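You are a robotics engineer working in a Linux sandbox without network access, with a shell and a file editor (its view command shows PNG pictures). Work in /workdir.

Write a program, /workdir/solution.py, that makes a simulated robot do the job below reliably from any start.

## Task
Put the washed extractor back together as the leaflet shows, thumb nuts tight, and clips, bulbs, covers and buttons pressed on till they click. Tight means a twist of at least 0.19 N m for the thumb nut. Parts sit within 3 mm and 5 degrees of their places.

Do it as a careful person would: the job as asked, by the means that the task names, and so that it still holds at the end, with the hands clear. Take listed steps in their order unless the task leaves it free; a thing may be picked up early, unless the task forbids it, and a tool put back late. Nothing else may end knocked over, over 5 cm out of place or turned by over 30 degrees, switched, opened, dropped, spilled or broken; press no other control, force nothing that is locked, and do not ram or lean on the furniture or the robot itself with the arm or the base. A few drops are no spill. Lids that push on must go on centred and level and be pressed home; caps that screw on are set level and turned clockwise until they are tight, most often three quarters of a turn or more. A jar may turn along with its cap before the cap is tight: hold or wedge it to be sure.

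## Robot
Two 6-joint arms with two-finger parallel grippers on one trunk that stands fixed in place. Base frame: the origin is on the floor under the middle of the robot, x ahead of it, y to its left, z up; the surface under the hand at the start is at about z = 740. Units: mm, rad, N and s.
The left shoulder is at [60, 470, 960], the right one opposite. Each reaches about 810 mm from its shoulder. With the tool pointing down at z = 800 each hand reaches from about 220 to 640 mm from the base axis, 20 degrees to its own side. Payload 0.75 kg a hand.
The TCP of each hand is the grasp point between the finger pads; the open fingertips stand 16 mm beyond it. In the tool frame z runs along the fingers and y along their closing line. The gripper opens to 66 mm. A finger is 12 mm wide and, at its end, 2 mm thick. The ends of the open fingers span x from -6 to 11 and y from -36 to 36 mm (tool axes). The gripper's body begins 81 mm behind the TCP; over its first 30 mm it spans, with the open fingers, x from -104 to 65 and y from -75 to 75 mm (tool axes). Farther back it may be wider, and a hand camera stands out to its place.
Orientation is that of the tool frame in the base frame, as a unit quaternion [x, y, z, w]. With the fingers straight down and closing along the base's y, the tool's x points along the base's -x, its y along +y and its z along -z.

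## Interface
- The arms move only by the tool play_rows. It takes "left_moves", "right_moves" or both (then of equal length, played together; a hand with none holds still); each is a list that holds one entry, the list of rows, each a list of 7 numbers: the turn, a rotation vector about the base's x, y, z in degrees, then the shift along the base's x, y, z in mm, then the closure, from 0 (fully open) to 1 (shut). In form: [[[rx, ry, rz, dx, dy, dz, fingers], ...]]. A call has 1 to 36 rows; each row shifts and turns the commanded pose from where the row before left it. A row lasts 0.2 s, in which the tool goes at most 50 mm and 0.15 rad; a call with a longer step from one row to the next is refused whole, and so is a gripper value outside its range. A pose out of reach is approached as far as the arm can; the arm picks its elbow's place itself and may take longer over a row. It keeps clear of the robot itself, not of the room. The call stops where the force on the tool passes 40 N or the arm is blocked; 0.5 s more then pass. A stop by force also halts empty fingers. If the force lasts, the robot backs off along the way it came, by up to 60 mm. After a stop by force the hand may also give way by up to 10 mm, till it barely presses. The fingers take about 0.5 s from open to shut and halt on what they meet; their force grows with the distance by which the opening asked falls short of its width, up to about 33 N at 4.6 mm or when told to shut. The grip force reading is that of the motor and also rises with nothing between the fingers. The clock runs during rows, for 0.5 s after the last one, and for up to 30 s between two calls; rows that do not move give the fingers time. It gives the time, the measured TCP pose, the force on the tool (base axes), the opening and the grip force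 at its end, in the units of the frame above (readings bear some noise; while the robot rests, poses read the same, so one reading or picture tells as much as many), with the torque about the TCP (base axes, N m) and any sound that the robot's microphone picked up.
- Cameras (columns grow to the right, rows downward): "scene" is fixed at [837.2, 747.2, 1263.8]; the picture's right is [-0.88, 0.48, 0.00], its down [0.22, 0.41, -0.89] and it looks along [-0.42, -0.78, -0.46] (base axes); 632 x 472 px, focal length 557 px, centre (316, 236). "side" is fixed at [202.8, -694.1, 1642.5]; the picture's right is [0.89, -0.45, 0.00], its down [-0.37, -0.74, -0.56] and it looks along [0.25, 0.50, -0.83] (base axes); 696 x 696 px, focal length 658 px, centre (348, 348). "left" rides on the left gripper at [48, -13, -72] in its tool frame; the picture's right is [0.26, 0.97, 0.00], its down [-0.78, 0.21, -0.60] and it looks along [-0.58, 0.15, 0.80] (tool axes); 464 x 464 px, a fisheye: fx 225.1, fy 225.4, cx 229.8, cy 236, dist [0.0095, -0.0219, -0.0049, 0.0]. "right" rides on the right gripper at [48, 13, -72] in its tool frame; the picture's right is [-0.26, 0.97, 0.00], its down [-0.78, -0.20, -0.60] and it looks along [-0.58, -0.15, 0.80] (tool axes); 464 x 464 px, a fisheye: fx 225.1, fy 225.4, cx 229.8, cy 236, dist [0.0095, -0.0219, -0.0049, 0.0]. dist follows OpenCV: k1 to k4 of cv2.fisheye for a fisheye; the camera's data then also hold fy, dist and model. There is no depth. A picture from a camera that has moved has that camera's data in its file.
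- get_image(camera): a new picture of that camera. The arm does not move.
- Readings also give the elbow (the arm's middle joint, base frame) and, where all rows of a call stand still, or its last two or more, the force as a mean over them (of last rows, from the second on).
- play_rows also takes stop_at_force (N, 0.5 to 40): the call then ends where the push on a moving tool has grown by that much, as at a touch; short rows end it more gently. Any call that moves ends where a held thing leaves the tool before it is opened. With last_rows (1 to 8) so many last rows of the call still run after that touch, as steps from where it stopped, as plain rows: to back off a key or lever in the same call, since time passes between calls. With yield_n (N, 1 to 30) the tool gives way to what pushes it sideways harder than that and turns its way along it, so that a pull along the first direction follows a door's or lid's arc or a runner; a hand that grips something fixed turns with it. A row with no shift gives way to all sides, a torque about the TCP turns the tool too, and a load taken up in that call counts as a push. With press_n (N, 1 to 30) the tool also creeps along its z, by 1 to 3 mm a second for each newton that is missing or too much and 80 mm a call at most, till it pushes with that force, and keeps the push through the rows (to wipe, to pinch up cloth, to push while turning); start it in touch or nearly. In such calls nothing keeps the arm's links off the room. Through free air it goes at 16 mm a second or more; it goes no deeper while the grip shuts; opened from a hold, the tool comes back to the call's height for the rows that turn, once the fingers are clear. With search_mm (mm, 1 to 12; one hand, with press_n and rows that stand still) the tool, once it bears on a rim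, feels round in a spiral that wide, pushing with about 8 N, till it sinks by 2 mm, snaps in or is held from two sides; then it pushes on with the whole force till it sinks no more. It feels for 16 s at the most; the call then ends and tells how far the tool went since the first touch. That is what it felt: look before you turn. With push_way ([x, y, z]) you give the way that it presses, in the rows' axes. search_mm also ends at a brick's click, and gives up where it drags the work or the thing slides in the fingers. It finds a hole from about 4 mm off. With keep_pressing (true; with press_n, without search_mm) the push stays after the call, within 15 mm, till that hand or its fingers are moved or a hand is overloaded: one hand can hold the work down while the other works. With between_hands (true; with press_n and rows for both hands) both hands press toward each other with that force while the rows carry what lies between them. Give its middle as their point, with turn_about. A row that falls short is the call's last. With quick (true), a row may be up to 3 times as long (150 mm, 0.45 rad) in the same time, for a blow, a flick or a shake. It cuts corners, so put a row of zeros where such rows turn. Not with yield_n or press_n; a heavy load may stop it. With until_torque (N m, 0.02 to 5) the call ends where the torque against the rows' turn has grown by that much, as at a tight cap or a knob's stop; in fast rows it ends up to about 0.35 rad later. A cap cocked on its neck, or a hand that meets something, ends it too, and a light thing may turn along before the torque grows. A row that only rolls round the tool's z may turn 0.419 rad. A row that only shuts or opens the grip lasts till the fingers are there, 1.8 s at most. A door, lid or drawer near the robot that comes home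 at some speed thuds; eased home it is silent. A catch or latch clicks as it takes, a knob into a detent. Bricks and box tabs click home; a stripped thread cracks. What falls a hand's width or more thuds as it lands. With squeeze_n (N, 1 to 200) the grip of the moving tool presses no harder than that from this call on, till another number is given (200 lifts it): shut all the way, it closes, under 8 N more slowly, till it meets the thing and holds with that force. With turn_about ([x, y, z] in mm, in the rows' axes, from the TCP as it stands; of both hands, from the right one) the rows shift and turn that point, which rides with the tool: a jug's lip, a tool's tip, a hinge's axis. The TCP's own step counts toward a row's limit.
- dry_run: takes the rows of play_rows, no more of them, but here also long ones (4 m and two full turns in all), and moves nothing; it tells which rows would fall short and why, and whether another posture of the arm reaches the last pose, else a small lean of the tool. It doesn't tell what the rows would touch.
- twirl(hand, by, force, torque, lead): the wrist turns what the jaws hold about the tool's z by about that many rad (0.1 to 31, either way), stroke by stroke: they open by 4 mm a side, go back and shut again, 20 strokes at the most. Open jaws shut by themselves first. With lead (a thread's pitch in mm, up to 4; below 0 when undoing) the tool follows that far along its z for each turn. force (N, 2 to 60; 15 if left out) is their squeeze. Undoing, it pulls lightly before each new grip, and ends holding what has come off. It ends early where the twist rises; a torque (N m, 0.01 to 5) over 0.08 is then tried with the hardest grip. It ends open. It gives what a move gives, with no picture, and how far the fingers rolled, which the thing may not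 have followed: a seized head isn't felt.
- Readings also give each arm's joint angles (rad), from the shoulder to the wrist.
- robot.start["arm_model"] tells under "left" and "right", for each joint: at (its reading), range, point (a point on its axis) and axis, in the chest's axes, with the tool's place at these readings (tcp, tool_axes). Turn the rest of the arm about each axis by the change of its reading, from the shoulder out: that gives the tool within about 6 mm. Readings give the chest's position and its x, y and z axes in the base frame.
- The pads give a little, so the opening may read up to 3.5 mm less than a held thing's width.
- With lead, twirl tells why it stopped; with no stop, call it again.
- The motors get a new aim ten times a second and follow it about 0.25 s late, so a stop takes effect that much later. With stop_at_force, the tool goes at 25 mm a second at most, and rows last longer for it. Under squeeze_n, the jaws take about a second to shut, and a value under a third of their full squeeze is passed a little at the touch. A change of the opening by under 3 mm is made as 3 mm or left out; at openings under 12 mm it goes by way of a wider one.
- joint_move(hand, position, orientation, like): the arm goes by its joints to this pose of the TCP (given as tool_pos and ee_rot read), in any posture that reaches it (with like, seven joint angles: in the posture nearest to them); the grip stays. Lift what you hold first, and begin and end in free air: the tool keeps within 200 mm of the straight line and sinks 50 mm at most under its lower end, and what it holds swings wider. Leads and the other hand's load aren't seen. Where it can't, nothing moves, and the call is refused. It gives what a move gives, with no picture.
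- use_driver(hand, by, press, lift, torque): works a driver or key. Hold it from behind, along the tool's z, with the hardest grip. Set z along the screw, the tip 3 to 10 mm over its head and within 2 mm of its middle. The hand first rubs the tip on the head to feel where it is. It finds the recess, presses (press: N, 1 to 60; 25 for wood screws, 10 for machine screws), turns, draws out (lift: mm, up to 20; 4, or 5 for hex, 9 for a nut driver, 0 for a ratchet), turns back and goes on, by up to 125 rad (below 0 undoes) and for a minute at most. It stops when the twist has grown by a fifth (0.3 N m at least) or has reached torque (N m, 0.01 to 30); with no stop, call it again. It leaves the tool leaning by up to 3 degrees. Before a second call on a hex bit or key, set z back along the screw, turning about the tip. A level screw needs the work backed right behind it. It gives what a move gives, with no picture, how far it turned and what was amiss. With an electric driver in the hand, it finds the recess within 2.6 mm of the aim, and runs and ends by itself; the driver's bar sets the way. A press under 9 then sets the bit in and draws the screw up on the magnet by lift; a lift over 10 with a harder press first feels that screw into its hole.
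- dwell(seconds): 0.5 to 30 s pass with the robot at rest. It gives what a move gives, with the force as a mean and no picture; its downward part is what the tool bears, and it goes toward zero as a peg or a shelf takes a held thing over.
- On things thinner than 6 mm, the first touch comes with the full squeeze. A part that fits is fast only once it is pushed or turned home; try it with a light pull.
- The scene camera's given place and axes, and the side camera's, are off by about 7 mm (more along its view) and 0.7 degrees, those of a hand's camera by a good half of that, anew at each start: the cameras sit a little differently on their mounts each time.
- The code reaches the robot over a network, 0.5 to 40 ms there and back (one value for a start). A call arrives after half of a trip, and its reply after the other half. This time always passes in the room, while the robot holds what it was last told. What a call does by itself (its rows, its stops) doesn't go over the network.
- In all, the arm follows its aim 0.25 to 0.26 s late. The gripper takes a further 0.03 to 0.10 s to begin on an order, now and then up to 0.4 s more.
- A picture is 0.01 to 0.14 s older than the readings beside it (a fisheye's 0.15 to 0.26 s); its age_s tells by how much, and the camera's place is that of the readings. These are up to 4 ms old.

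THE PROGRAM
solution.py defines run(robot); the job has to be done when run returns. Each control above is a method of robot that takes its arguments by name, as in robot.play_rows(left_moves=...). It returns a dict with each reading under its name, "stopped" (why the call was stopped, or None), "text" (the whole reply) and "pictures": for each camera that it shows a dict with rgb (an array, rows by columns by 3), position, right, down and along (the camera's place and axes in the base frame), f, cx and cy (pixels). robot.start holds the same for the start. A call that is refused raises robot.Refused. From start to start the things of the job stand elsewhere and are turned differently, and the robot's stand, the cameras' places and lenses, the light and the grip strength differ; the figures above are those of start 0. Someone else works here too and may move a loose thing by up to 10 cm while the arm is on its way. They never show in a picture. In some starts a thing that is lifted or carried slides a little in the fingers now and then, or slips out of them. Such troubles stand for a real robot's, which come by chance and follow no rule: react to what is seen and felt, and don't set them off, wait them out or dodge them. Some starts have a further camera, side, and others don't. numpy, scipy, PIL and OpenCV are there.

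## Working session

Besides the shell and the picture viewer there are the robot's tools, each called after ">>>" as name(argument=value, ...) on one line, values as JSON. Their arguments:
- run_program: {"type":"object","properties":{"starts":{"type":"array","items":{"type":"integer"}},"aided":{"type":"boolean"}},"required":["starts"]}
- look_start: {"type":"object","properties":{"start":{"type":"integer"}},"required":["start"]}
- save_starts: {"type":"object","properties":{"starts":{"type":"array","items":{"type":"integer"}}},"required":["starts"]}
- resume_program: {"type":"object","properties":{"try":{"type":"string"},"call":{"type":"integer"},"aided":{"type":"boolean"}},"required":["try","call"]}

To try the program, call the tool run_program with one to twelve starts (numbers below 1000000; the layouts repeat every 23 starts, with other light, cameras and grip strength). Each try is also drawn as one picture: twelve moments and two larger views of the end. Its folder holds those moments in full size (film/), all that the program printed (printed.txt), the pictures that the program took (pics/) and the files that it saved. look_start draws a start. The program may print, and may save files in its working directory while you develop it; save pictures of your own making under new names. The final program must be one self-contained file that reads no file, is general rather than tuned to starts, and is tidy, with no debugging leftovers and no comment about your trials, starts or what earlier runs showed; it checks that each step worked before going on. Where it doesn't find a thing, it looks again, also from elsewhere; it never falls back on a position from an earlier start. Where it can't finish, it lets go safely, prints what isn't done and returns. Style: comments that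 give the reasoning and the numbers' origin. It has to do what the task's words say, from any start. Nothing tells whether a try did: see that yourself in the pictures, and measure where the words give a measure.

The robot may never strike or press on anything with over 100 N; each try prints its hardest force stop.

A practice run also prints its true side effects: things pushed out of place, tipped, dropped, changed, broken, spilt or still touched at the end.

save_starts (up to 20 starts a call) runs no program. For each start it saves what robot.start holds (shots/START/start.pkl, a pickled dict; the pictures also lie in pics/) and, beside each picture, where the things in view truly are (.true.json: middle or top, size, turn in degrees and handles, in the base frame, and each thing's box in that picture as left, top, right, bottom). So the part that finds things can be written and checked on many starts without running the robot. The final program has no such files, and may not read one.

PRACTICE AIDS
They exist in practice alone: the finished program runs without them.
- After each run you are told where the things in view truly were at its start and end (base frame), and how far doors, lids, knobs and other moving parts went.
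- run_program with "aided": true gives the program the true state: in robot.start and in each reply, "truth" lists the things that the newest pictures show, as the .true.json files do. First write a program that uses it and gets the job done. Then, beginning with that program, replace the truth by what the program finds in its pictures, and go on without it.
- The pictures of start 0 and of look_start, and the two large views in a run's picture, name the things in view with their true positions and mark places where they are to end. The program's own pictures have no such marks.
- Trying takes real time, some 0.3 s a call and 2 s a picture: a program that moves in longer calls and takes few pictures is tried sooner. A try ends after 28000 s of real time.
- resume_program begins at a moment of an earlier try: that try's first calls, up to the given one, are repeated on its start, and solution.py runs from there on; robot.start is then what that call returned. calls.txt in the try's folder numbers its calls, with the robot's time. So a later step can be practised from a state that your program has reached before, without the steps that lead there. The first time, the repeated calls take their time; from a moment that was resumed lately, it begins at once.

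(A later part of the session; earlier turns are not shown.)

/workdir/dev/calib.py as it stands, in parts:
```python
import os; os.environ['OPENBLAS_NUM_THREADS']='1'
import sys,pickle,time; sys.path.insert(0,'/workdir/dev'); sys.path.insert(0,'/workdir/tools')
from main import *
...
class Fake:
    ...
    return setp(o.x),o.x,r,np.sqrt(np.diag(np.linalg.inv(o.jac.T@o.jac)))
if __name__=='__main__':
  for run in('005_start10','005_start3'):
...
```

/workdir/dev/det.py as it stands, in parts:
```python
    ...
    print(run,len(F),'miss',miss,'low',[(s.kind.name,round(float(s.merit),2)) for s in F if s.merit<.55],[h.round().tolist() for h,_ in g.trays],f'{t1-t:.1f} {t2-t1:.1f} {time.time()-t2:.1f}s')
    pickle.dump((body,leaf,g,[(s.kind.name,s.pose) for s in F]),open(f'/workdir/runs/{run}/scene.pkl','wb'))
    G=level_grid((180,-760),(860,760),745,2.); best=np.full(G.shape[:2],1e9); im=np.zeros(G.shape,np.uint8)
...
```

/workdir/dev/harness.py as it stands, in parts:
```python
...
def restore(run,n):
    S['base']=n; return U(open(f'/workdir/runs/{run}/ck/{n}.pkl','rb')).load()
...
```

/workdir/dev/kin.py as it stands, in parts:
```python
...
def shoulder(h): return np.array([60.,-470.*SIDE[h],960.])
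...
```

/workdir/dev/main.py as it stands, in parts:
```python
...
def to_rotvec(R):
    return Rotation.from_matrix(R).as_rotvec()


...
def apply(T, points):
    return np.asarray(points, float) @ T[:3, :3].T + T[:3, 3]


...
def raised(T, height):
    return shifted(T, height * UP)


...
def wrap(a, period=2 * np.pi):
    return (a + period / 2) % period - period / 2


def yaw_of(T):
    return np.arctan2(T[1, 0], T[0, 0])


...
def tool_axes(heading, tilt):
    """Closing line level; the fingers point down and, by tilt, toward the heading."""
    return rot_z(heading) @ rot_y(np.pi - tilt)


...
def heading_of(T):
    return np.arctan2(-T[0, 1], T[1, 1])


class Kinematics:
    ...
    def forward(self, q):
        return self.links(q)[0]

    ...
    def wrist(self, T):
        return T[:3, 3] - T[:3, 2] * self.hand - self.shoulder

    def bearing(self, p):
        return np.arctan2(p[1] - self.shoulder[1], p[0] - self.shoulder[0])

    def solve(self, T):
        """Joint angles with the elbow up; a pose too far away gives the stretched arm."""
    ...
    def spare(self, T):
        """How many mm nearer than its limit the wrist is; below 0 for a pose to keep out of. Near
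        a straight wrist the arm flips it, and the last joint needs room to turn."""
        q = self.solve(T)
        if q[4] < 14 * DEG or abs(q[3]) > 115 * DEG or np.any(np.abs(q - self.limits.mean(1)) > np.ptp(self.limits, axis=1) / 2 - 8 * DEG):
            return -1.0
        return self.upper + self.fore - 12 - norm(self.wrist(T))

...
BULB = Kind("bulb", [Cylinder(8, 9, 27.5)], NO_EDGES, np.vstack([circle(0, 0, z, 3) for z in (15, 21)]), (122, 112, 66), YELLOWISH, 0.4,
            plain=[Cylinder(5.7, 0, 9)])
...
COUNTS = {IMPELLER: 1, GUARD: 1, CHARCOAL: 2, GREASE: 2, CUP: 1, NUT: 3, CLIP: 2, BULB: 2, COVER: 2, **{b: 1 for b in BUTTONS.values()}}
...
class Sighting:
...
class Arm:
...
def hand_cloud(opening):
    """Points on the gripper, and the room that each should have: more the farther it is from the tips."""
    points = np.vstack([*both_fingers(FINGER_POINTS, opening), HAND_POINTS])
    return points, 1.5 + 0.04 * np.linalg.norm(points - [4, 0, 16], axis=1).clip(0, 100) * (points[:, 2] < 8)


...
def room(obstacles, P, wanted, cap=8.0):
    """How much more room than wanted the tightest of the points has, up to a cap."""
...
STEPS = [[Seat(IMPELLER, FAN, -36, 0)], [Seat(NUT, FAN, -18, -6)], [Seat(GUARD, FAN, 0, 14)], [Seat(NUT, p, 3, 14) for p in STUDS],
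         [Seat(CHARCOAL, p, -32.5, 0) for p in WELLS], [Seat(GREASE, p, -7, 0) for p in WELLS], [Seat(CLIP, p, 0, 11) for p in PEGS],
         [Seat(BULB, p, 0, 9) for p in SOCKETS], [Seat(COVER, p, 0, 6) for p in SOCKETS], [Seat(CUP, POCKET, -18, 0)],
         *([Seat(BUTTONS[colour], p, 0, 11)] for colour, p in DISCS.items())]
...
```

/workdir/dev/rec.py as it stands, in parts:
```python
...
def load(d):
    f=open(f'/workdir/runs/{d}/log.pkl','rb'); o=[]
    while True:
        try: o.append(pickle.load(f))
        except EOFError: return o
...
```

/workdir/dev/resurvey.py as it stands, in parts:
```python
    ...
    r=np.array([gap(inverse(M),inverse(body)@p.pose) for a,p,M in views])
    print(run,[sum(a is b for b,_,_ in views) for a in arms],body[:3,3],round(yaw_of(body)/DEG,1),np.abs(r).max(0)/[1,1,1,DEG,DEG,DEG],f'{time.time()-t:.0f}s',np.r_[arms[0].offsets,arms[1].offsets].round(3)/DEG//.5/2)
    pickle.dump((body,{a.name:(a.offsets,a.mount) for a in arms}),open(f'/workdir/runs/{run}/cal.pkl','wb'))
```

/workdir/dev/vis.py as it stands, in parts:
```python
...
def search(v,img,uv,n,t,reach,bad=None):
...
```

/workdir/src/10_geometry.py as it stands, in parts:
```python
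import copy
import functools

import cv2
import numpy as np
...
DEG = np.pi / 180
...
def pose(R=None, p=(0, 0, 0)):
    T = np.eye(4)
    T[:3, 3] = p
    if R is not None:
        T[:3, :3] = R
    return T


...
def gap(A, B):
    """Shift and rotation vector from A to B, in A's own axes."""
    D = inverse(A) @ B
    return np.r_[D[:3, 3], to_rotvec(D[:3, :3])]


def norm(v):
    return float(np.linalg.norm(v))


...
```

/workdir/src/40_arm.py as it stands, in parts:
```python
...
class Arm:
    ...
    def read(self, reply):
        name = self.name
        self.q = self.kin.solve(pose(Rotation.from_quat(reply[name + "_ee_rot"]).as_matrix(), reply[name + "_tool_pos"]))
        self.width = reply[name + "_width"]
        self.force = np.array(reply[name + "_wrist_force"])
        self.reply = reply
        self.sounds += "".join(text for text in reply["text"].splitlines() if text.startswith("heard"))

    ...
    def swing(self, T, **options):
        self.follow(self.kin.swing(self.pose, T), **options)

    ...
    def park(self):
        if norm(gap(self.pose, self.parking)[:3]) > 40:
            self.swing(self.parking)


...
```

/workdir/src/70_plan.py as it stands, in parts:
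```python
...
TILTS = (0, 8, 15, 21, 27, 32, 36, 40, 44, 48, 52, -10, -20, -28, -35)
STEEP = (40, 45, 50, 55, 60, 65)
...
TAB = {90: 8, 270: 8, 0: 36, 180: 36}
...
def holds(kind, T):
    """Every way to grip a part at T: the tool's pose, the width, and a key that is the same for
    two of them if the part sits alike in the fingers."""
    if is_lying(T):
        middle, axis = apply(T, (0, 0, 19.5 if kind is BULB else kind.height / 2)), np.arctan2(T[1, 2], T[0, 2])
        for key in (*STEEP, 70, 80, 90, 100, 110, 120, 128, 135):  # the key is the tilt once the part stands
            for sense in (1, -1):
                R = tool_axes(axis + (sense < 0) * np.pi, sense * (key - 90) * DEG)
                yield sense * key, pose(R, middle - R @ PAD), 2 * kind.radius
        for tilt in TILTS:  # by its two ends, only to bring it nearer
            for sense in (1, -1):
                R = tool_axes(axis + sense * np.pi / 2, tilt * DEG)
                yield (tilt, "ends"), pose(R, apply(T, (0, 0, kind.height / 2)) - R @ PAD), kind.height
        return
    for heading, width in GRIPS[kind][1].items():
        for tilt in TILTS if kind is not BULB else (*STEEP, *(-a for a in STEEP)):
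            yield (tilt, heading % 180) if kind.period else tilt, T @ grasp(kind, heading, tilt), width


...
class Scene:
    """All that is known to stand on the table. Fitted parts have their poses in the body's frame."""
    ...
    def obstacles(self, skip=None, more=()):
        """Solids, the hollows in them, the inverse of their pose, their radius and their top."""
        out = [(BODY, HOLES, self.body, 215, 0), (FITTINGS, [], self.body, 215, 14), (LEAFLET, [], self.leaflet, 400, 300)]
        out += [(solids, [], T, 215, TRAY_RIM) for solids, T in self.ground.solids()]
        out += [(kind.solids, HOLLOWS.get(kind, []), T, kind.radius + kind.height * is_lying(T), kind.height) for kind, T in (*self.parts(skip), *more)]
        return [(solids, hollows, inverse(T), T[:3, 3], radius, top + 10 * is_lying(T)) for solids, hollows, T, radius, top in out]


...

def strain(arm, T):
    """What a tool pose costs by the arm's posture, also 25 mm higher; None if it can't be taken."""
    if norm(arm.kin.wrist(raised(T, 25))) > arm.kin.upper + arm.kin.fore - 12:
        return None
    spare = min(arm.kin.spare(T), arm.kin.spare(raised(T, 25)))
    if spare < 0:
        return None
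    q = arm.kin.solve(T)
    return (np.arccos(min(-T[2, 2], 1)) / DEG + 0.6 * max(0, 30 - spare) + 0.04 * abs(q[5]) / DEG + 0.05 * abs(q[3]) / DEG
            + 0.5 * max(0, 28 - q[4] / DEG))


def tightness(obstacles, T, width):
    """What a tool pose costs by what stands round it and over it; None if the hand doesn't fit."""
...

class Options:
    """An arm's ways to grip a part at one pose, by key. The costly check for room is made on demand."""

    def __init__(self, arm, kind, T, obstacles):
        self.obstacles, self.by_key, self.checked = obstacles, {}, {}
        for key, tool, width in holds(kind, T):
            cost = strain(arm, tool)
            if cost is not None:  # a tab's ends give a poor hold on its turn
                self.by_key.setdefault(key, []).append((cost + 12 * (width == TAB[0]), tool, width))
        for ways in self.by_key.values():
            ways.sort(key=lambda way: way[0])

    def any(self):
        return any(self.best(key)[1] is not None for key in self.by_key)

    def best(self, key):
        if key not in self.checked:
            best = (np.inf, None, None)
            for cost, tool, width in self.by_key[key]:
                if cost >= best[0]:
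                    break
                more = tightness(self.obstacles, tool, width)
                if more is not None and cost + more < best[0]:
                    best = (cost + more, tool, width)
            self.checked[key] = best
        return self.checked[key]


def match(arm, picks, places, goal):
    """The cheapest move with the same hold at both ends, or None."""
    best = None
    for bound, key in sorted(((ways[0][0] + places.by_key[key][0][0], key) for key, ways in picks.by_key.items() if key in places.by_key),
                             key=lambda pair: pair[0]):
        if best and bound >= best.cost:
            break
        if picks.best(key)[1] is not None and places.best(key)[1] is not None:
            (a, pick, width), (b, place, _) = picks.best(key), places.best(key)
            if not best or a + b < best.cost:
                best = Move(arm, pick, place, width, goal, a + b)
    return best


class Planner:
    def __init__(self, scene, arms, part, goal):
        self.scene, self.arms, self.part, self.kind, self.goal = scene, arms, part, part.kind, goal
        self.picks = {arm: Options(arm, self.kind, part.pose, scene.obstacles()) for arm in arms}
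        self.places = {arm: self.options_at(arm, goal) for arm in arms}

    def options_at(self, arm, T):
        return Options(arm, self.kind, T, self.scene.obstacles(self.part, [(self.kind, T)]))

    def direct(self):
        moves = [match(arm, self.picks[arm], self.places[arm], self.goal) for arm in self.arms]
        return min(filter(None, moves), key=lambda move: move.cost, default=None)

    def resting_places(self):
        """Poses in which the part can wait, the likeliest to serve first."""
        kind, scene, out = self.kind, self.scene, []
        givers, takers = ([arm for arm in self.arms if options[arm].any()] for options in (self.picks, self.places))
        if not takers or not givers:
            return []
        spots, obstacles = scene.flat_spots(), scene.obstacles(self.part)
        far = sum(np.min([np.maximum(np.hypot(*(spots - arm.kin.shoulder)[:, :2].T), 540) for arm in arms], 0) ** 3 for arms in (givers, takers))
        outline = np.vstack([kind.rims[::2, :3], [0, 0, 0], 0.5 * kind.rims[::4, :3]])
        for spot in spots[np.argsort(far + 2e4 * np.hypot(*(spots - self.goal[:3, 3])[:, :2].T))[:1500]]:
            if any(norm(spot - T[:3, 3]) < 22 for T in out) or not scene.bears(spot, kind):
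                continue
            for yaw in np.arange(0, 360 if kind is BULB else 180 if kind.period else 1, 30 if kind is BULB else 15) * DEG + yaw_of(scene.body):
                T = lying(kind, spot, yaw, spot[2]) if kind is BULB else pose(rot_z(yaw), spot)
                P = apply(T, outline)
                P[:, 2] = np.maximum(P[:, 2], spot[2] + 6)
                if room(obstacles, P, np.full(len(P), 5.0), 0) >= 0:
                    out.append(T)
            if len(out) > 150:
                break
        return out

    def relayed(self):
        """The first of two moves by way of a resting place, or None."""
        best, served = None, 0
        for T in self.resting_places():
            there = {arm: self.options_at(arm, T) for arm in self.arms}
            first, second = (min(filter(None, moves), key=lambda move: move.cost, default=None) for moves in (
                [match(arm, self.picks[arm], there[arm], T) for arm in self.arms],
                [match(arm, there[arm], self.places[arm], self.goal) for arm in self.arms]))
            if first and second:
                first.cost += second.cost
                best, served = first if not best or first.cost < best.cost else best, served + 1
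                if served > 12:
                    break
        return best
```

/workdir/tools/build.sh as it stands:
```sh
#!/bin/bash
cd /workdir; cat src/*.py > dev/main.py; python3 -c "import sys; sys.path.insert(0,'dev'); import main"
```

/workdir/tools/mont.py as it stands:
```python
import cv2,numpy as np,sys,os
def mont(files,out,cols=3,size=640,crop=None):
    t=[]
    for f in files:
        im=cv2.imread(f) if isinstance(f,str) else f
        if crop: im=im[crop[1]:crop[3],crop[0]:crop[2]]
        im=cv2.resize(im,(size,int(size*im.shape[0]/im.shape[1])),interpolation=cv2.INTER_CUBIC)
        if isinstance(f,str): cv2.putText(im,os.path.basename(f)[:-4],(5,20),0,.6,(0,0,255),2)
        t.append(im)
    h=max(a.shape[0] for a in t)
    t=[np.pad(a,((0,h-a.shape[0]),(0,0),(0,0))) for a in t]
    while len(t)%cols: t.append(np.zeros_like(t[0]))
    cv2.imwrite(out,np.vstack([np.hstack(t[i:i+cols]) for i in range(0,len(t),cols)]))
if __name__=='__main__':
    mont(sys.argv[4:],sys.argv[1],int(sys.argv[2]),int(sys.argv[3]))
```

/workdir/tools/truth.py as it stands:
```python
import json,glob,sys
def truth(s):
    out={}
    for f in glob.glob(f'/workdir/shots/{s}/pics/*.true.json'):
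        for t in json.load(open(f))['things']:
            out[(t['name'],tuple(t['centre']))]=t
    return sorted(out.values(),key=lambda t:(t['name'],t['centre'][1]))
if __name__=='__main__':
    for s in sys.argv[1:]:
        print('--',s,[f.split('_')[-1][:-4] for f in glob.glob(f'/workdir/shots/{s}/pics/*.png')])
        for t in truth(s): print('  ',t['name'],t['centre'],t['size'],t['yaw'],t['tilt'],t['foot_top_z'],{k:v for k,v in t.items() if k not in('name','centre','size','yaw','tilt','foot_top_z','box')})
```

```bash
cd /workdir; python3 - <<'E'
import re
p='src/70_plan.py'; s=open(p).read()
s=s.replace('''        for tilt in TILTS if kind is not BULB else (*STEEP, *(-a for a in STEEP)):
''','''        for tilt in TILTS if kind is not BULB else {*TILTS, *STEEP, *(-a for a in STEEP)}:
''')
s=s.replace('''def strain(arm, T):
    """What a tool pose costs by the arm's posture, also 25 mm higher; None if it can't be taken."""''','''def tilt_of(T):
    """In degrees; above 0 the camera is on the hand's lower side."""
    return np.degrees(np.arctan2(-T[2, 0], -T[2, 2]))


def strain(arm, T):
    """What a tool pose costs by the arm's posture, also 25 mm higher; None if it can't be taken."""''')
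s=s.replace('''    return (np.arccos(min(-T[2, 2], 1)) / DEG + 0.6 * max(0, 30 - spare) + 0.04 * abs(q[5]) / DEG + 0.05 * abs(q[3]) / DEG
            + 0.5 * max(0, 28 - q[4] / DEG))''','''    grazing = max(0, tilt_of(T) - 27)  # the camera then sees the work nearly edge on
    return abs(tilt_of(T)) + grazing + 0.6 * max(0, 30 - spare) + (0.04 * abs(q[5]) + 0.05 * abs(q[3])) / DEG + 0.5 * max(0, 28 - q[4] / DEG)''')
old=s[s.index('class Options:'):s.index('def match(')]
new='''class Options:
    """An arm's ways to grip a part at one pose, by key. The costly check for room is made on demand."""

    def __init__(self, arm, kind, T, obstacles, weight=1.0):
        self.obstacles, self.weight, self.by_key, self.checked = obstacles, weight, {}, {}
        for key, tool, width in holds(kind, T):
            cost = strain(arm, tool)
            if cost is not None:  # a tab's ends give a poor hold on its turn
                self.by_key.setdefault(key, []).append((weight * (cost + 12 * (width == TAB[0])), tool, width))
        for ways in self.by_key.values():
            ways.sort(key=lambda way: way[0])

    def best(self, key):
        """The cost, the tool's pose and the width."""
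        if key not in self.checked:
            best = (np.inf, None, None)
            for cost, tool, width in self.by_key[key]:
                if cost >= best[0]:
                    break
                more = tightness(self.obstacles, tool, width)
                if more is not None and cost + more < best[0]:
                    best = (cost + more, tool, width)
            self.checked[key] = best
        return self.checked[key]

    def easiest(self):
        best = (np.inf, None, None)
        for key in sorted(self.by_key, key=lambda key: self.by_key[key][0][0]):
            if self.by_key[key][0][0] < best[0] and self.best(key)[0] < best[0]:
                best = self.best(key)
        return best


'''
s=s.replace(old,new)
old=s[s.index('class Planner:'):s.index('    def resting_places')]
new='''def cheapest(moves):
    return min(filter(None, moves), key=lambda move: move.cost, default=None)


class Planner:
    """The moves that bring one part to one goal. Fitting it is finer work than picking it up, so
    the hand's posture counts double there."""
    DETOUR = 60  # what it costs to set a part down on the way

    def __init__(self, scene, arms, part, goal):
        self.scene, self.arms, self.part, self.kind, self.goal = scene, arms, part, part.kind, goal
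        self.picks = {arm: Options(arm, self.kind, part.pose, scene.obstacles()) for arm in arms}
        self.places = {arm: self.options_at(arm, goal, 2.0) for arm in arms}
        self.direct = cheapest(match(arm, self.picks[arm], self.places[arm], goal) for arm in arms)
        self.detour = self.DETOUR + sum(min(options[arm].easiest()[0] for arm in arms) for options in (self.picks, self.places))
        self.estimate = min(self.direct.cost if self.direct else np.inf, self.detour + 40)

    def options_at(self, arm, T, weight=1.0):
        return Options(arm, self.kind, T, self.scene.obstacles(self.part, [(self.kind, T)]), weight)

    def first_move(self):
        return self.direct if self.direct and self.direct.cost < self.detour + 40 else cheapest([self.direct, self.relayed()])

'''
s=s.replace(old,new)
s=s.replace('if options[arm].any()]','if options[arm].easiest()[1] is not None]')
old=s[s.index('            first, second = (min(filter'):]
new='''            first = cheapest(match(arm, self.picks[arm], there[arm], T) for arm in self.arms)
            second = first and cheapest(match(arm, there[arm], self.places[arm], self.goal) for arm in self.arms)
            if second:
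                first.cost += second.cost + self.DETOUR
                best, served = cheapest([best, first]), served + 1
                if served > 12:
                    break
        return best


def choose(scene, arms, seats):
    """The part, the seat and the move to go on with, sharing out like parts at the least cost."""
    parts = [part for part in scene.loose if part.kind is seats[0].kind]
    plans = {(part, seat): Planner(scene, arms, part, scene.body @ seat.pose) for part in parts for seat in seats}
    shares = [list(zip(some, order)) for some in itertools.permutations(parts, min(len(parts), len(seats)))
              for order in itertools.permutations(seats)]
    for share in sorted(shares, key=lambda share: sum(min(plans[pair].estimate, 999) for pair in share)):
        for pair in sorted(share, key=lambda pair: plans[pair].estimate):
            move = pair in plans and plans[pair].move
            if move:
                return *pair, move
    return None


'''
new=new.replace("move = pair in plans and plans[pair].move\n            if move:\n                return *pair, move","if plans[pair].move:\n                return *pair, plans[pair].move")
s=s.replace(old,new)
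s=s.replace('''    def first_move(self):
''','''    @functools.cached_property
    def move(self):
        """The first move, or None."""
''')
open(p,'w').write(s)
p='src/10_geometry.py'; s=open(p).read(); s=s.replace('import functools\n','import functools\nimport itertools\n'); open(p,'w').write(s)
E
cat > dev/plan.py <<'E'
import os; os.environ['OPENBLAS_NUM_THREADS']='1'
import sys; sys.path.insert(0,'/workdir/dev')
from calib import *
K={k.name:k for k in COUNTS}
def scene_of(n):
    run=f'007_start{n}' if str(n).isdigit() else n; L=open(f'/workdir/runs/{run}/log.pkl','rb'); st=pickle.load(L)[2]
    if not str(n).isdigit():
        import harness,glob
        job=harness.restore(run,min(int(os.path.basename(f)[:-4]) for f in glob.glob(f'/workdir/runs/{run}/ck/*.pkl'))); return job.arms,job.scene
    arms=[Arm(Fake(st),h) for h in('left','right')]
    body,leaf,g,parts=pickle.load(open(f'/workdir/runs/{run}/scene.pkl','rb'))
    sc=Scene(body,leaf,g); sc.loose=[Sighting(K[n],T,1) for n,T in parts]
    return arms,sc
def d(m):
    f=lambda T:f"{tilt_of(T):.0f}"
    return f"{m.arm.name[0]}{f(m.pick)}"+(f"/{f(m.place)}" if f(m.pick)!=f(m.place) else '')
if __name__=='__main__':
  for n in sys.argv[1:]:
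    arms,sc=scene_of(n); t=time.time(); out=[]
    for step in STEPS:
        seats=list(step); k=0
        while seats:
            kind=seats[0].kind; c=choose(sc,arms,seats); k+=1
            if not c or k>8:
                P=[p for p in sc.loose if p.kind is kind]
                out.append(kind.name[:5]+f' FAIL{[p.pose[:2,3].round().tolist() for p in P]}')
                for p,s in zip(P,seats): sc.loose.remove(p); sc.fitted.append(Sighting(kind,s.pose,1))
                break
            p,s,m=c
            if norm(gap(m.goal,sc.body@s.pose))>1e-3: out.append(kind.name[:4]+' '+d(m)+f'>{m.goal[:3,3].round().astype(int).tolist()}'.replace(' ','')); p.pose=m.goal; continue
            out.append(kind.name[:4]+' '+d(m)); sc.loose.remove(p); sc.fitted.append(Sighting(kind,s.pose,1)); seats.remove(s)
    print(n,sc.body[:2,3].round(),f'{time.time()-t:.0f}s',' | '.join(out).replace('-0','0'),flush=True)
E
tools/build.sh; (timeout 560 python3 dev/plan.py 0 1 2 3 4 5 > /tmp/p1.txt 2>&1 & timeout 560 python3 dev/plan.py 6 7 8 9 10 11 > /tmp/p2.txt 2>&1; wait); cat /tmp/p1.txt /tmp/p2.txt
```

```text
0 [ 485. -143.] 26s impe l0>[310,0,740] | impe r0 | thum r0/0 | guar r0 | thum r0/0 | thum l0>[320,0,740] | thum r15 | char r0 | char l0>[300,-10,740] | char r-28 | grea r0/0 | grea l15>[320,0,740] | grea r-20 | clip r0 | clip l21 | bulb l0>[290,44,748] | bulb r25/-65 | bulb r30/-60 | lamp r0/0 | lamp l8 | grea l0>[300,-10,740] | grea r0 | red  r0/0 | gree r0 | yell l21
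1 [457.  14.] 15s impe l15 | thum l15 | guar r21 | thum r15 | thum r-35 | char l0/0 | char r0/0 | grea l0 | grea r0/0 | clip r0/0 | clip l0/0 | bulb l0>[334,160,748] | bulb l25/-65 | bulb l-20>[292,46,748] | bulb r30/-60 | lamp l0 | lamp r0/0 | grea l15 | red  l0 | gree l21 | yell l0
2 [518. -52.] 15s impe l8>[450,0,791] | impe r21 | thum r21 | guar r21 | thum r8 | thum l0/0>[340,20,740] | thum r-35 | char r8 | char l21 | grea r0/0 | grea l21 | clip r0/0 | clip l8 | bulb l30/-60 | bulb FAIL[[485.0, 186.0]] | lamp r0/0 | lamp l0/0 | grea l0/0>[340,20,740] | grea r0 | red  l21 | gree l15 | yell l8
3 [468. -76.] 20s impe l0/0>[290,-10,740] | impe r8 | thum r8 | guar r8 | thum r0/0 | thum l0/0>[310,20,740] | thum r21 | char r0/0 | char l15 | grea r0 | grea l15 | clip r0/0 | clip l0 | bulb r30/-60 | bulb l20>[287,-32,748] | bulb r25/-65 | lamp l0 | lamp r0/0 | grea l0/0>[300,-10,740] | grea r0 | red  l21 | gree l8 | yell l0
4 [464.   8.] 11s impe l21 | thum l21 | guar r21 | thum r15 | thum l-35 | char l0 | char r0 | grea l0 | grea r0/0 | clip r0 | clip l0/0 | bulb r0>[408,-223,752] | bulb r50/-40 | bulb FAIL[[598.0, 38.0]] | lamp r0/0 | lamp l0/0 | grea l27 | red  l0 | gree l0 | yell l0
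5 [464. -89.] 20s impe l0>[290,50,740] | impe r8 | thum r8 | guar r8 | thum r0 | thum l0>[310,20,740] | thum r21 | char r0 | char l15 | grea r0 | grea l15 | clip r0/0 | clip r27 | bulb r0>[290,54,748] | bulb r25/-65 | bulb r45/-45 | lamp r0 | lamp l0/0 | grea l0>[290,30,740] | grea r0 | red  l21 | gree l-10 | yell l0/0
6 [468.   9.] 7s impe l-20 | thum l21 | guar r27 | thum r15 | thum l-35 | char l0 | char r0 | grea l0 | grea r0 | clip l0 | clip r0 | bulb FAIL[[635.0, -85.0], [769.0, 357.0]] | lamp r0/0 | lamp  FAIL[] | grea l15 | red  l0 | gree l0 | yell l0
7 [ 502. -195.] 37s impe l-20>[270,-140,740] | impe r0 | thum r0 | guar r0/0 | thum r0/0 | thum l0/0>[340,-10,740] | thum r15 | char r0/0 | char l0>[310,-20,740] | char r-20 | grea r0 | grea l27>[270,-140,740] | grea r-20 | clip r0/0 | clip r0/0 | bulb r0>[374,-50,748] | bulb r25/-65 | bulb l-38>[342,117,752] | bulb r30/-60 | lamp r0/0 | lamp r15 | grea l0>[280,-20,740] | grea r0 | red  l0/0>[340,-10,740] | red  r0 | gree l0>[320,0,740] | gree r0 | yell r-35
8 [458. -65.] 23s impe l-20 | thum r8 | guar r8 | thum r0/0 | thum l8 | char r0/0 | charc FAIL[[580.0, 349.0]] | grea l8 | grea r40 | clip r0 | clip r27 | bulb r25/-65 | bulb l0>[291,128,748] | bulb r25/-65 | lamp r8 | lamp l0/0>[310,120,740] | lamp r27 | greas FAIL[] | red  l15>[280,50,740] | red  r0 | gree l0/0>[290,70,740] | gree r8 | yell l0>[290,70,740] | yell r8
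9 [ 540. -145.] 23s impe l-28>[540,-20,792] | impe r21 | thum r15 | guar r15 | thum r0 | thum l0/0>[390,50,740] | thum r27 | char r0/0 | charc FAIL[[626.0, 254.0]] | grea r0/0 | greas FAIL[[627.0, 139.0]] | clip r0 | clip r21 | bulb l0>[352,7,748] | bulb r25/-65 | bulb r25/-65 | lamp r0/0 | lamp r15 | grea l0>[340,-10,740] | grea r0 | red  l0/0>[340,10,740] | red  r0 | gree r8 | yell l27
10 [518. -33.] 16s impe l0>[330,100,740] | impe r27 | thum r27 | guar r27 | thum r15 | thum l0>[320,60,740] | thum r40 | char r8 | char l15 | grea r8 | grea l15 | clip r0 | clip l0 | bulb l30/-60 | bulb FAIL[[355.0, -314.0]] | lamp l0 | lamp r0/0 | grea l0/0>[340,10,740] | grea r0 | red  r8 | gree r15 | yell l0
11 [470.  66.] 21s impe l8 | thum l8 | guar r0>[280,20,740] | guar l8 | thum r27 | thum r0/0>[270,-30,740] | thum l21 | char l0/0 | char r15 | grea l0 | grea r15 | clip l0/0 | clip r0 | bulb l0>[334,181,748] | bulb l30/-60 | bulb l50/-40 | lamp r0 | lamp l0/0 | grea l0 | red  l0/0 | gree l0 | yell l0
```

```bash
cd /workdir; grep -h -B6 "robot's body" runs/00[89]*/notes.txt | cut -c1-220 | tail -12; cat > dev/why.py <<'E'
from plan import *
import main
def names(sc): return ['body','fittings','leaflet']+['tray']*len(sc.ground.trays)+[k.name for k,T in sc.parts()]
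def why(arms,sc,kind,T,obs,nm):
    for arm in arms:
        res=[]
        for key,tool,width in holds(kind,T):
            c=strain(arm,tool)
            if c is None: continue
            pts,w=hand_cloud(width+12); P=apply(tool,pts)
            r=[(room([o],P,w),n) for o,n in zip(obs,nm)]+[(room([],P,w),'table')]; r.sort(key=lambda x:x[0])
            res.append((round(float(r[0][0]),1),r[0][1],key,round(tilt_of(tool)),round(np.degrees(wrap(heading_of(tool)-arm.kin.bearing(T[:3,3]))))))
        res.sort(key=lambda x:-x[0]); print('  ',arm.name,round(np.hypot(*(T[:2,3]-arm.kin.shoulder[:2]))),len(res),res[:4])
if __name__=='__main__':
    for a in sys.argv[1:]:
        n,x,y=a.split(','); arms,sc=scene_of(n); p=min(sc.loose,key=lambda p:norm(p.pose[:2,3]-[float(x),float(y)]))
        print(n,p.kind.name,p.pose[:3,3].round(),'axis',round(np.degrees(np.arctan2(p.pose[1,2],p.pose[0,2]))),'leaflet',sc.leaflet[:2,3].round(),round(yaw_of(sc.leaflet)/DEG))
        why(arms,sc,p.kind,p.pose,sc.obstacles(),names(sc))
E
cd dev; python3 why.py 2,485,186 4,598,38 6,635,-85 6,769,357 10,355,-314 8,580,349 9,626,254 9,627,139; cd ..; python3 tools/mont.py v/m1.png 6 330 runs/007_start{2,4,6,8,9,10}/map.png
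```

```text
254 t520 l find charcoal filter merit=0.74 moved=[0.1 0.1 0.6 0.0 -0.0 -0.1]
259 t525 l grip  off=[-0.9 -0.2 0.3 0.7 -0.0 0.0] width=6.80 force=32.90
263 t533 l rest  off=[0.1 -0.1 -0.4 0.8 -0.2 -0.1]
265 t536 MOVE charcoal filter right -28 -28 104 
268 t547 r find charcoal filter merit=0.73 moved=[1.7 -3.3 0.1 -0.0 -0.0 0.2]
270 t548 r find charcoal filter merit=0.81 moved=[0.5 0.4 0.7 -0.0 -0.0 -0.0]
272 t551    > right hand out of reach, approached as far as the arm can: row 1 (row 1: the arm would meet the robot's body; short by 7.0 mm and 0.017 rad)
273 t551    > right hand out of reach, approached as far as the arm can: row 1 (row 1: the arm would meet the robot's body; short by 6.0 mm and 0.0 rad)
274 t552    > right hand out of reach, approached as far as the arm can: row 1 (row 1: the arm would meet the robot's body; short by 6.0 mm and 0.017 rad)
2 bulb [485. 186. 752.] axis 28 leaflet [748. -92.] 10
   left 511 37 [(-3.9, 'tray', (-10, 'ends'), -10, 152), (-4.0, 'tray', (8, 'ends'), 8, -28), (-4.0, 'tray', (15, 'ends'), 15, -28), (-4.3, 'tray', (0, 'ends'), 0, 152)]
   right 781 0 []
4 bulb [598.  38. 748.] axis -19 leaflet [710. -32.] 4
   left 690 0 []
   right 740 0 []
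6 bulb [635. -85. 748.] axis 133 leaflet [710. -31.] -2
   left 799 0 []
   right 692 2 [(-16.5, 'body', (40, 'ends'), 40, 10), (-17.6, 'body', (44, 'ends'), 44, 10)]
6 bulb [769. 357. 748.] axis 117 leaflet [710. -31.] -2
   left 718 0 []
   right 1089 0 []
10 bulb [ 355. -314.  752.] axis -54 leaflet [756. -73.] -2
   left 838 0 []
   right 334 35 [(-2.5, 'tray', -80, 10, 98), (-2.6, 'tray', 80, -10, -82), (-2.7, 'tray', -90, 0, 98), (-2.8, 'tray', -70, 20, 98)]
8 charcoal filter [580. 349. 745.] axis 101 leaflet [708. -25.] -8
   left 534 33 [(2.5, 'charcoal filter', (-10, 90), -10, -167), (2.5, 'charcoal filter', (-20, 90), -20, -167), (2.5, 'charcoal filter', (-28, 90), -28, -167), (2.5, 'charcoal filter', (0, 90), 0, 13)]
   right 970 0 []
9 charcoal filter [626. 254. 742.] axis 157 leaflet [ 782. -185.] 8
   left 606 14 [(2.5, 'charcoal filter', (-10, 90), -10, -159), (2.5, 'charcoal filter', (-20, 90), -20, -159), (2.5, 'charcoal filter', (-28, 90), -28, -159), (2.5, 'charcoal filter', (-35, 90), -35, -159)]
   right 919 0 []
9 grease filter [627. 139. 743.] axis -98 leaflet [ 782. -185.] 8
   left 657 8 [(3.5, 'grease filter', (-28, 90), -28, -150), (3.5, 'grease filter', (-35, 90), -35, -150), (3.5, 'grease filter', (32, 90), 32, 30), (3.5, 'grease filter', (36, 90), 36, 30)]
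   right 832 0 []
```

View /workdir/v/m1.png

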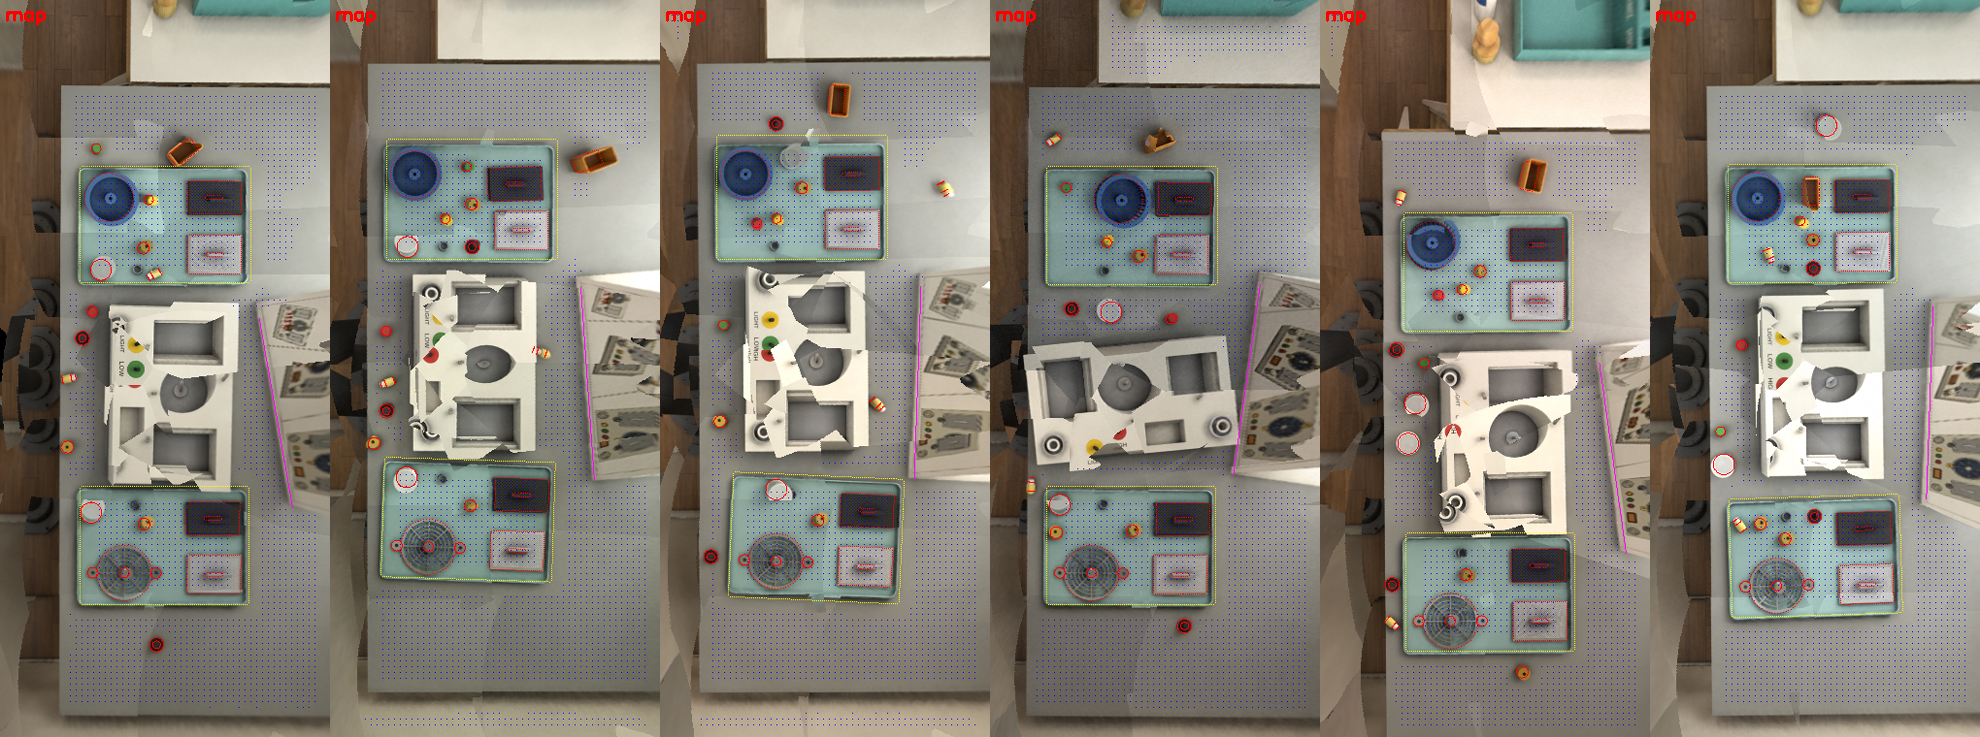

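```bash
cd /workdir/dev; cat > /tmp/t2.py <<'E'
import sys; sys.path.insert(0,'/workdir/dev')
from plan import *
np.set_printoptions(precision=0,suppress=True,linewidth=200)
for a in ('4,598,38,0','6,635,-85,1','6,769,357,0'):
    n,x,y,i=a.split(','); arms,sc=scene_of(n); p=min(sc.loose,key=lambda p:norm(p.pose[:2,3]-[float(x),float(y)])); arm=arms[int(i)]
    print(a,'body',sc.body[:2,3],'limits',(arm.kin.limits/DEG).round().tolist())
    for key,tool,w in holds(p.kind,p.pose):
        d=606-norm(arm.kin.wrist(tool))
        if d>-8: print('  ',key,round(tilt_of(tool)),'spare',round(d),round(606-norm(arm.kin.wrist(raised(tool,25)))),arm.kin.solve(tool)/DEG)
E
python3 /tmp/t2.py; python3 - <<'E'
import sys; sys.path.insert(0,'/workdir/dev'); sys.path.insert(0,'/workdir/tools')
from truth import truth
import numpy as np
for n in range(23):
    T=truth(n); b=[t for t in T if 'extractor' in t['name']][0]
    print(n,b['centre'][:2],[(t['name'].split()[-1],t['centre'][:2],round(min(np.hypot(t['centre'][0]-60,t['centre'][1]-s*470) for s in(1,-1)))) for t in T if t is not b and 'extr' not in t['name'] and min(np.hypot(t['centre'][0]-60,t['centre'][1]-s*470) for s in(1,-1))>600])
E
```

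```text
4,598,38,0 body [464.   8.] limits [[-175.0, 175.0], [-104.0, 70.0], [2.0, 178.0], [-175.0, 175.0], [-105.0, 126.0], [-175.0, 175.0]]
   120 30 spare -7 -7 [ 41.  81.  11. -13.  60.  26.]
   -120 -30 spare -1 0 [  42.   82.   11.  -13.   60. -154.]
   128 38 spare 15 16 [ 42.  70.  36. -22.  40.  36.]
   -128 -38 spare 20 22 [  43.   69.   41.  -24.   37. -142.]
   135 45 spare 31 33 [ 43.  66.  48. -38.  28.  52.]
   -135 -45 spare 36 38 [  43.   66.   51.  -40.   27. -125.]
6,635,-85,1 body [468.   9.] limits [[-175.0, 175.0], [-104.0, 70.0], [2.0, 178.0], [-175.0, 175.0], [-105.0, 126.0], [-175.0, 175.0]]
   (27, 'ends') 27 spare 7 7 [ 34.  72.  29.   6.  53. -12.]
   (32, 'ends') 32 spare 23 23 [ 33.  66.  43.   8.  40. -15.]
   (36, 'ends') 36 spare 34 35 [ 33.  63.  50.  12.  32. -18.]
   (40, 'ends') 40 spare 45 47 [ 33.  62.  56.  17.  24. -24.]
   (44, 'ends') 44 spare 55 57 [ 33.  60.  60.  26.  17. -33.]
   (48, 'ends') 48 spare 64 67 [ 33.  60.  64.  44.  12. -51.]
   (52, 'ends') 52 spare 72 75 [ 32.  59.  68.  80.   9. -87.]
   (-28, 'ends') -28 spare 17 18 [ 33.  68.  38.   7.  46. 167.]
   (-35, 'ends') -35 spare 38 39 [ 33.  63.  52.  11.  31. 162.]
6,769,357,0 body [468.   9.] limits [[-175.0, 175.0], [-104.0, 70.0], [2.0, 178.0], [-175.0, 175.0], [-105.0, 126.0], [-175.0, 175.0]]
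   (40, 'ends') 40 spare -3 -1 [ 15.  83.  11. -31.  58.  53.]
   (44, 'ends') 44 spare 5 6 [ 16.  77.  25. -39.  50.  62.]
   (48, 'ends') 48 spare 11 13 [ 17.  75.  33. -47.  45.  71.]
   (52, 'ends') 52 spare 16 19 [ 18.  73.  38. -56.  42.  80.]
0 [480.0, -145.0] [('filter', [570.0, 135.0], 610)]
1 [459.0, 13.0] [('bulb', [630.0, 176.0], 641)]
2 [518.0, -52.0] [('filter', [620.0, 235.0], 607)]
3 [465.0, -79.0] [('bulb', [680.0, 366.0], 629)]
4 [462.0, 10.0] [('cup', [704.0, 429.0], 645), ('bulb', [610.0, 36.0], 701)]
5 [462.0, -90.0] [('clip', [636.0, -178.0], 646)]
6 [462.0, 10.0] [('bulb', [618.0, -75.0], 684), ('bulb', [757.0, 367.0], 705)]
7 [505.0, -196.0] [('filter', [570.0, 85.0], 639), ('bulb', [724.0, 275.0], 692)]
8 [455.0, -64.0] []
9 [533.0, -148.0] [('filter', [620.0, 250.0], 602), ('filter', [620.0, 135.0], 653)]
10 [519.0, -36.0] [('filter', [620.0, 235.0], 607)]
11 [472.0, 66.0] []
12 [516.0, 6.0] [('clip', [765.0, -390.0], 710)]
13 [512.0, 60.0] [('filter', [620.0, -210.0], 617), ('bulb', [659.0, 175.0], 668)]
14 [470.0, -97.0] [('bulb', [642.0, -165.0], 657)]
15 [462.0, -40.0] [('bulb', [612.0, -104.0], 662)]
16 [512.0, 10.0] [('filter', [642.0, -263.0], 618)]
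17 [535.0, -148.0] [('filter', [620.0, 250.0], 602), ('cup', [654.0, 367.0], 603), ('filter', [620.0, 135.0], 653), ('bulb', [715.0, -365.0], 663)]
18 [471.0, -96.0] []
19 [469.0, -150.0] [('filter', [570.0, 123.0], 617)]
20 [544.0, -50.0] [('filter', [620.0, 235.0], 607)]
21 [476.0, -101.0] [('clip', [629.0, -215.0], 624)]
22 [545.0, -142.0] [('filter', [673.0, -435.0], 614), ('filter', [670.0, 250.0], 648), ('clip', [660.0, 356.0], 611), ('filter', [676.0, -550.0], 621), ('filter', [670.0, 135.0], 696), ('bulb', [704.0, -176.0], 708), ('nut', [564.0, 130.0], 608)]
```

```bash
cd /workdir; cat > solution.py <<'E'
import sys; sys.path.insert(0,'/workdir/dev')
from harness import *
def run(robot):
    arms=[Arm(robot,n) for n in('left','right')]
    for a in arms: a.park()
    arm=arms[1]; rng=np.random.default_rng(0); out=[]
    arm.swing(pose(tool_axes(.7,0),(380,-150,900)))
    while len(out)<260:
        p=np.array([rng.uniform(225,350),rng.uniform(-420,130),rng.choice([755,755,870])]); h=arm.kin.bearing(p)+rng.uniform(-np.pi,np.pi); t=rng.choice([0,0,15,27,40,-20,-35])
        T=pose(tool_axes(h,t*DEG),p)
        if arm.kin.spare(T)<0: continue
        cur=arm.kin.forward(arm.q); rows=[]
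        path=arm.kin.swing(cur,raised(T,900-p[2]))[::3]+[raised(T,900-p[2]),T]
        for B in path:
            rows.append([*(to_rotvec(B[:3,:3]@cur[:3,:3].T)/DEG).tolist(),*(B[:3,3]-cur[:3,3]).tolist(),0]); cur=B
        r=robot.dry_run(right_moves=[rows]); out.append((T,len(rows),r['text']))
    pickle.dump(out,open('dry.pkl','wb'))
E
```

```text
(no output)
```

>>> run_program(starts=[0])

```text
start 0: the program ran to its end; ended at 10 s after 263 calls; force stops 0; side effects: none; picture: runs/013_start0/film.png
truly, at the start (base frame, mm): countertop extractor middle [480.0, -145.0, 773.0], turned -91.0 degrees; fan impeller middle [352.0, 250.0, 758.0], turned -90.0 degrees; fan guard middle [387.0, -522.0, 754.0], turned -90.0 degrees; charcoal filter middle [570.0, 250.0, 755.0], turned -90.0 degrees; grease filter middle [570.0, 135.0, 755.0], turned -90.0 degrees; charcoal filter middle [570.0, -410.0, 755.0], turned -90.0 degrees; grease filter middle [570.0, -525.0, 755.0], turned -90.0 degrees; grease cup middle [462.0, 260.0, 760.0], turned -90.0 degrees; thumb nut middle [470.0, 160.0, 751.0], turned -90.0 degrees; thumb nut middle [470.0, -435.0, 751.0], turned -90.0 degrees; thumb nut middle [390.0, -427.0, 751.0], turned -140.0 degrees; filter clip middle [378.0, 376.0, 749.0], turned 174.0 degrees; plug-in bulb middle [516.0, 370.0, 748.0], turned 169.0 degrees; lamp cover middle [349.0, 96.0, 761.0], turned 105.0 degrees; filter clip middle [268.0, -407.0, 749.0], turned 112.0 degrees; plug-in bulb middle [286.0, -337.0, 748.0], turned -28.0 degrees
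truly, at the end (base frame, mm): countertop extractor middle [480.0, -145.0, 773.0], turned -91.0 degrees; fan impeller middle [352.0, 250.0, 758.0], turned -90.0 degrees; fan guard middle [387.0, -522.0, 754.0], turned -90.0 degrees; charcoal filter middle [570.0, 250.0, 755.0], turned -90.0 degrees; grease filter middle [570.0, 135.0, 755.0], turned -90.0 degrees; charcoal filter middle [570.0, -410.0, 755.0], turned -90.0 degrees; grease filter middle [570.0, -525.0, 755.0], turned -90.0 degrees; grease cup middle [462.0, 260.0, 760.0], turned -90.0 degrees; thumb nut middle [470.0, 160.0, 751.0], turned -90.0 degrees; thumb nut middle [470.0, -435.0, 751.0], turned -90.0 degrees; thumb nut middle [390.0, -427.0, 751.0], turned -140.0 degrees; filter clip middle [378.0, 376.0, 749.0], turned 174.0 degrees; plug-in bulb middle [516.0, 370.0, 748.0], turned 169.0 degrees; lamp cover middle [349.0, 96.0, 761.0], turned 105.0 degrees; filter clip middle [268.0, -407.0, 749.0], turned 112.0 degrees; plug-in bulb middle [286.0, -337.0, 748.0], turned -28.0 degrees
```

```bash
cd /workdir; cat > /tmp/t3.py <<'E'
import sys; sys.path.insert(0,'/workdir/dev')
from harness import *
import re,collections
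D=pickle.load(open(sorted(glob.glob('/workdir/runs/*/dry.pkl'))[-1],'rb'))
print(collections.Counter(re.sub(r'[\d.]+','#',t)[:150] for T,n,t in D).most_common(5))
st=pickle.load(open('/workdir/shots/0/start.pkl','rb'))
class R: start=st
arm=Arm(R,'right'); rows=[]
for T,n,t in D:
    P=apply(T,hand_cloud(30)[0]); w=arm.kin.wrist(T)+arm.kin.shoulder; i=P[:,0].argmin()
    bad=bool(re.search(rf"row {n}\b[^;]*robot's body",t)); rows.append((bad,P[i].round().astype(int).tolist(),w.round().astype(int).tolist(),round(tilt_of(T))))
print(sum(r[0] for r in rows))
for r in sorted([r for r in rows if r[0]],key=lambda r:-r[1][0])[:22]: print('bad',r[1:])
for r in sorted([r for r in rows if not r[0] and r[1][1]>-250],key=lambda r:r[1][0])[:8]: print('ok',r[1:])
E
python3 /tmp/t3.py
```

```text
[('every row is in reach', 227), ("right hand would fall short: row # (row #: the arm would meet the robot's body; short by # mm and # rad; no clear posture reaches the last pose from h", 33)]
33
bad ([174, -91, 794], [180, -116, 933], 27)
bad ([170, -66, 794], [177, -42, 933], 27)
bad ([169, -342, 832], [245, -253, 919], -35)
bad ([168, -35, 825], [242, 5, 908], 40)
bad ([167, -253, 825], [227, -194, 908], 40)
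bad ([166, -74, 836], [253, -28, 943], -20)
bad ([165, 84, 836], [262, 63, 943], -20)
bad ([165, -200, 832], [235, -209, 955], 0)
bad ([164, -96, 802], [215, -97, 919], -35)
bad ([162, -120, 843], [232, -85, 933], 27)
bad ([161, -352, 832], [252, -426, 919], -35)
bad ([158, -264, 825], [139, -182, 908], 40)
bad ([156, -402, 866], [234, -406, 955], 0)
bad ([154, -246, 856], [201, -187, 948], 15)
bad ([153, -14, 825], [171, 68, 908], 40)
bad ([153, -262, 866], [231, -273, 955], 0)
bad ([153, -4, 842], [230, -10, 943], -20)
bad ([152, -346, 842], [224, -376, 943], -20)
bad ([147, 52, 812], [182, 32, 948], 15)
bad ([147, -49, 851], [209, -93, 943], -20)
bad ([147, -285, 825], [170, -204, 908], 40)
bad ([142, -305, 851], [213, -280, 943], -20)
ok ([107, -16, 917], [157, -26, 1034], -35)
ok ([121, -99, 885], [227, -110, 955], 0)
ok ([123, 31, 958], [167, -33, 1048], 27)
ok ([131, -48, 947], [177, -115, 1034], -35)
ok ([132, -118, 957], [192, -69, 1058], -20)
ok ([135, -47, 1000], [240, -67, 1070], 0)
ok ([140, -12, 885], [235, -61, 955], 0)
ok ([143, -94, 940], [171, -15, 1023], 40)
```

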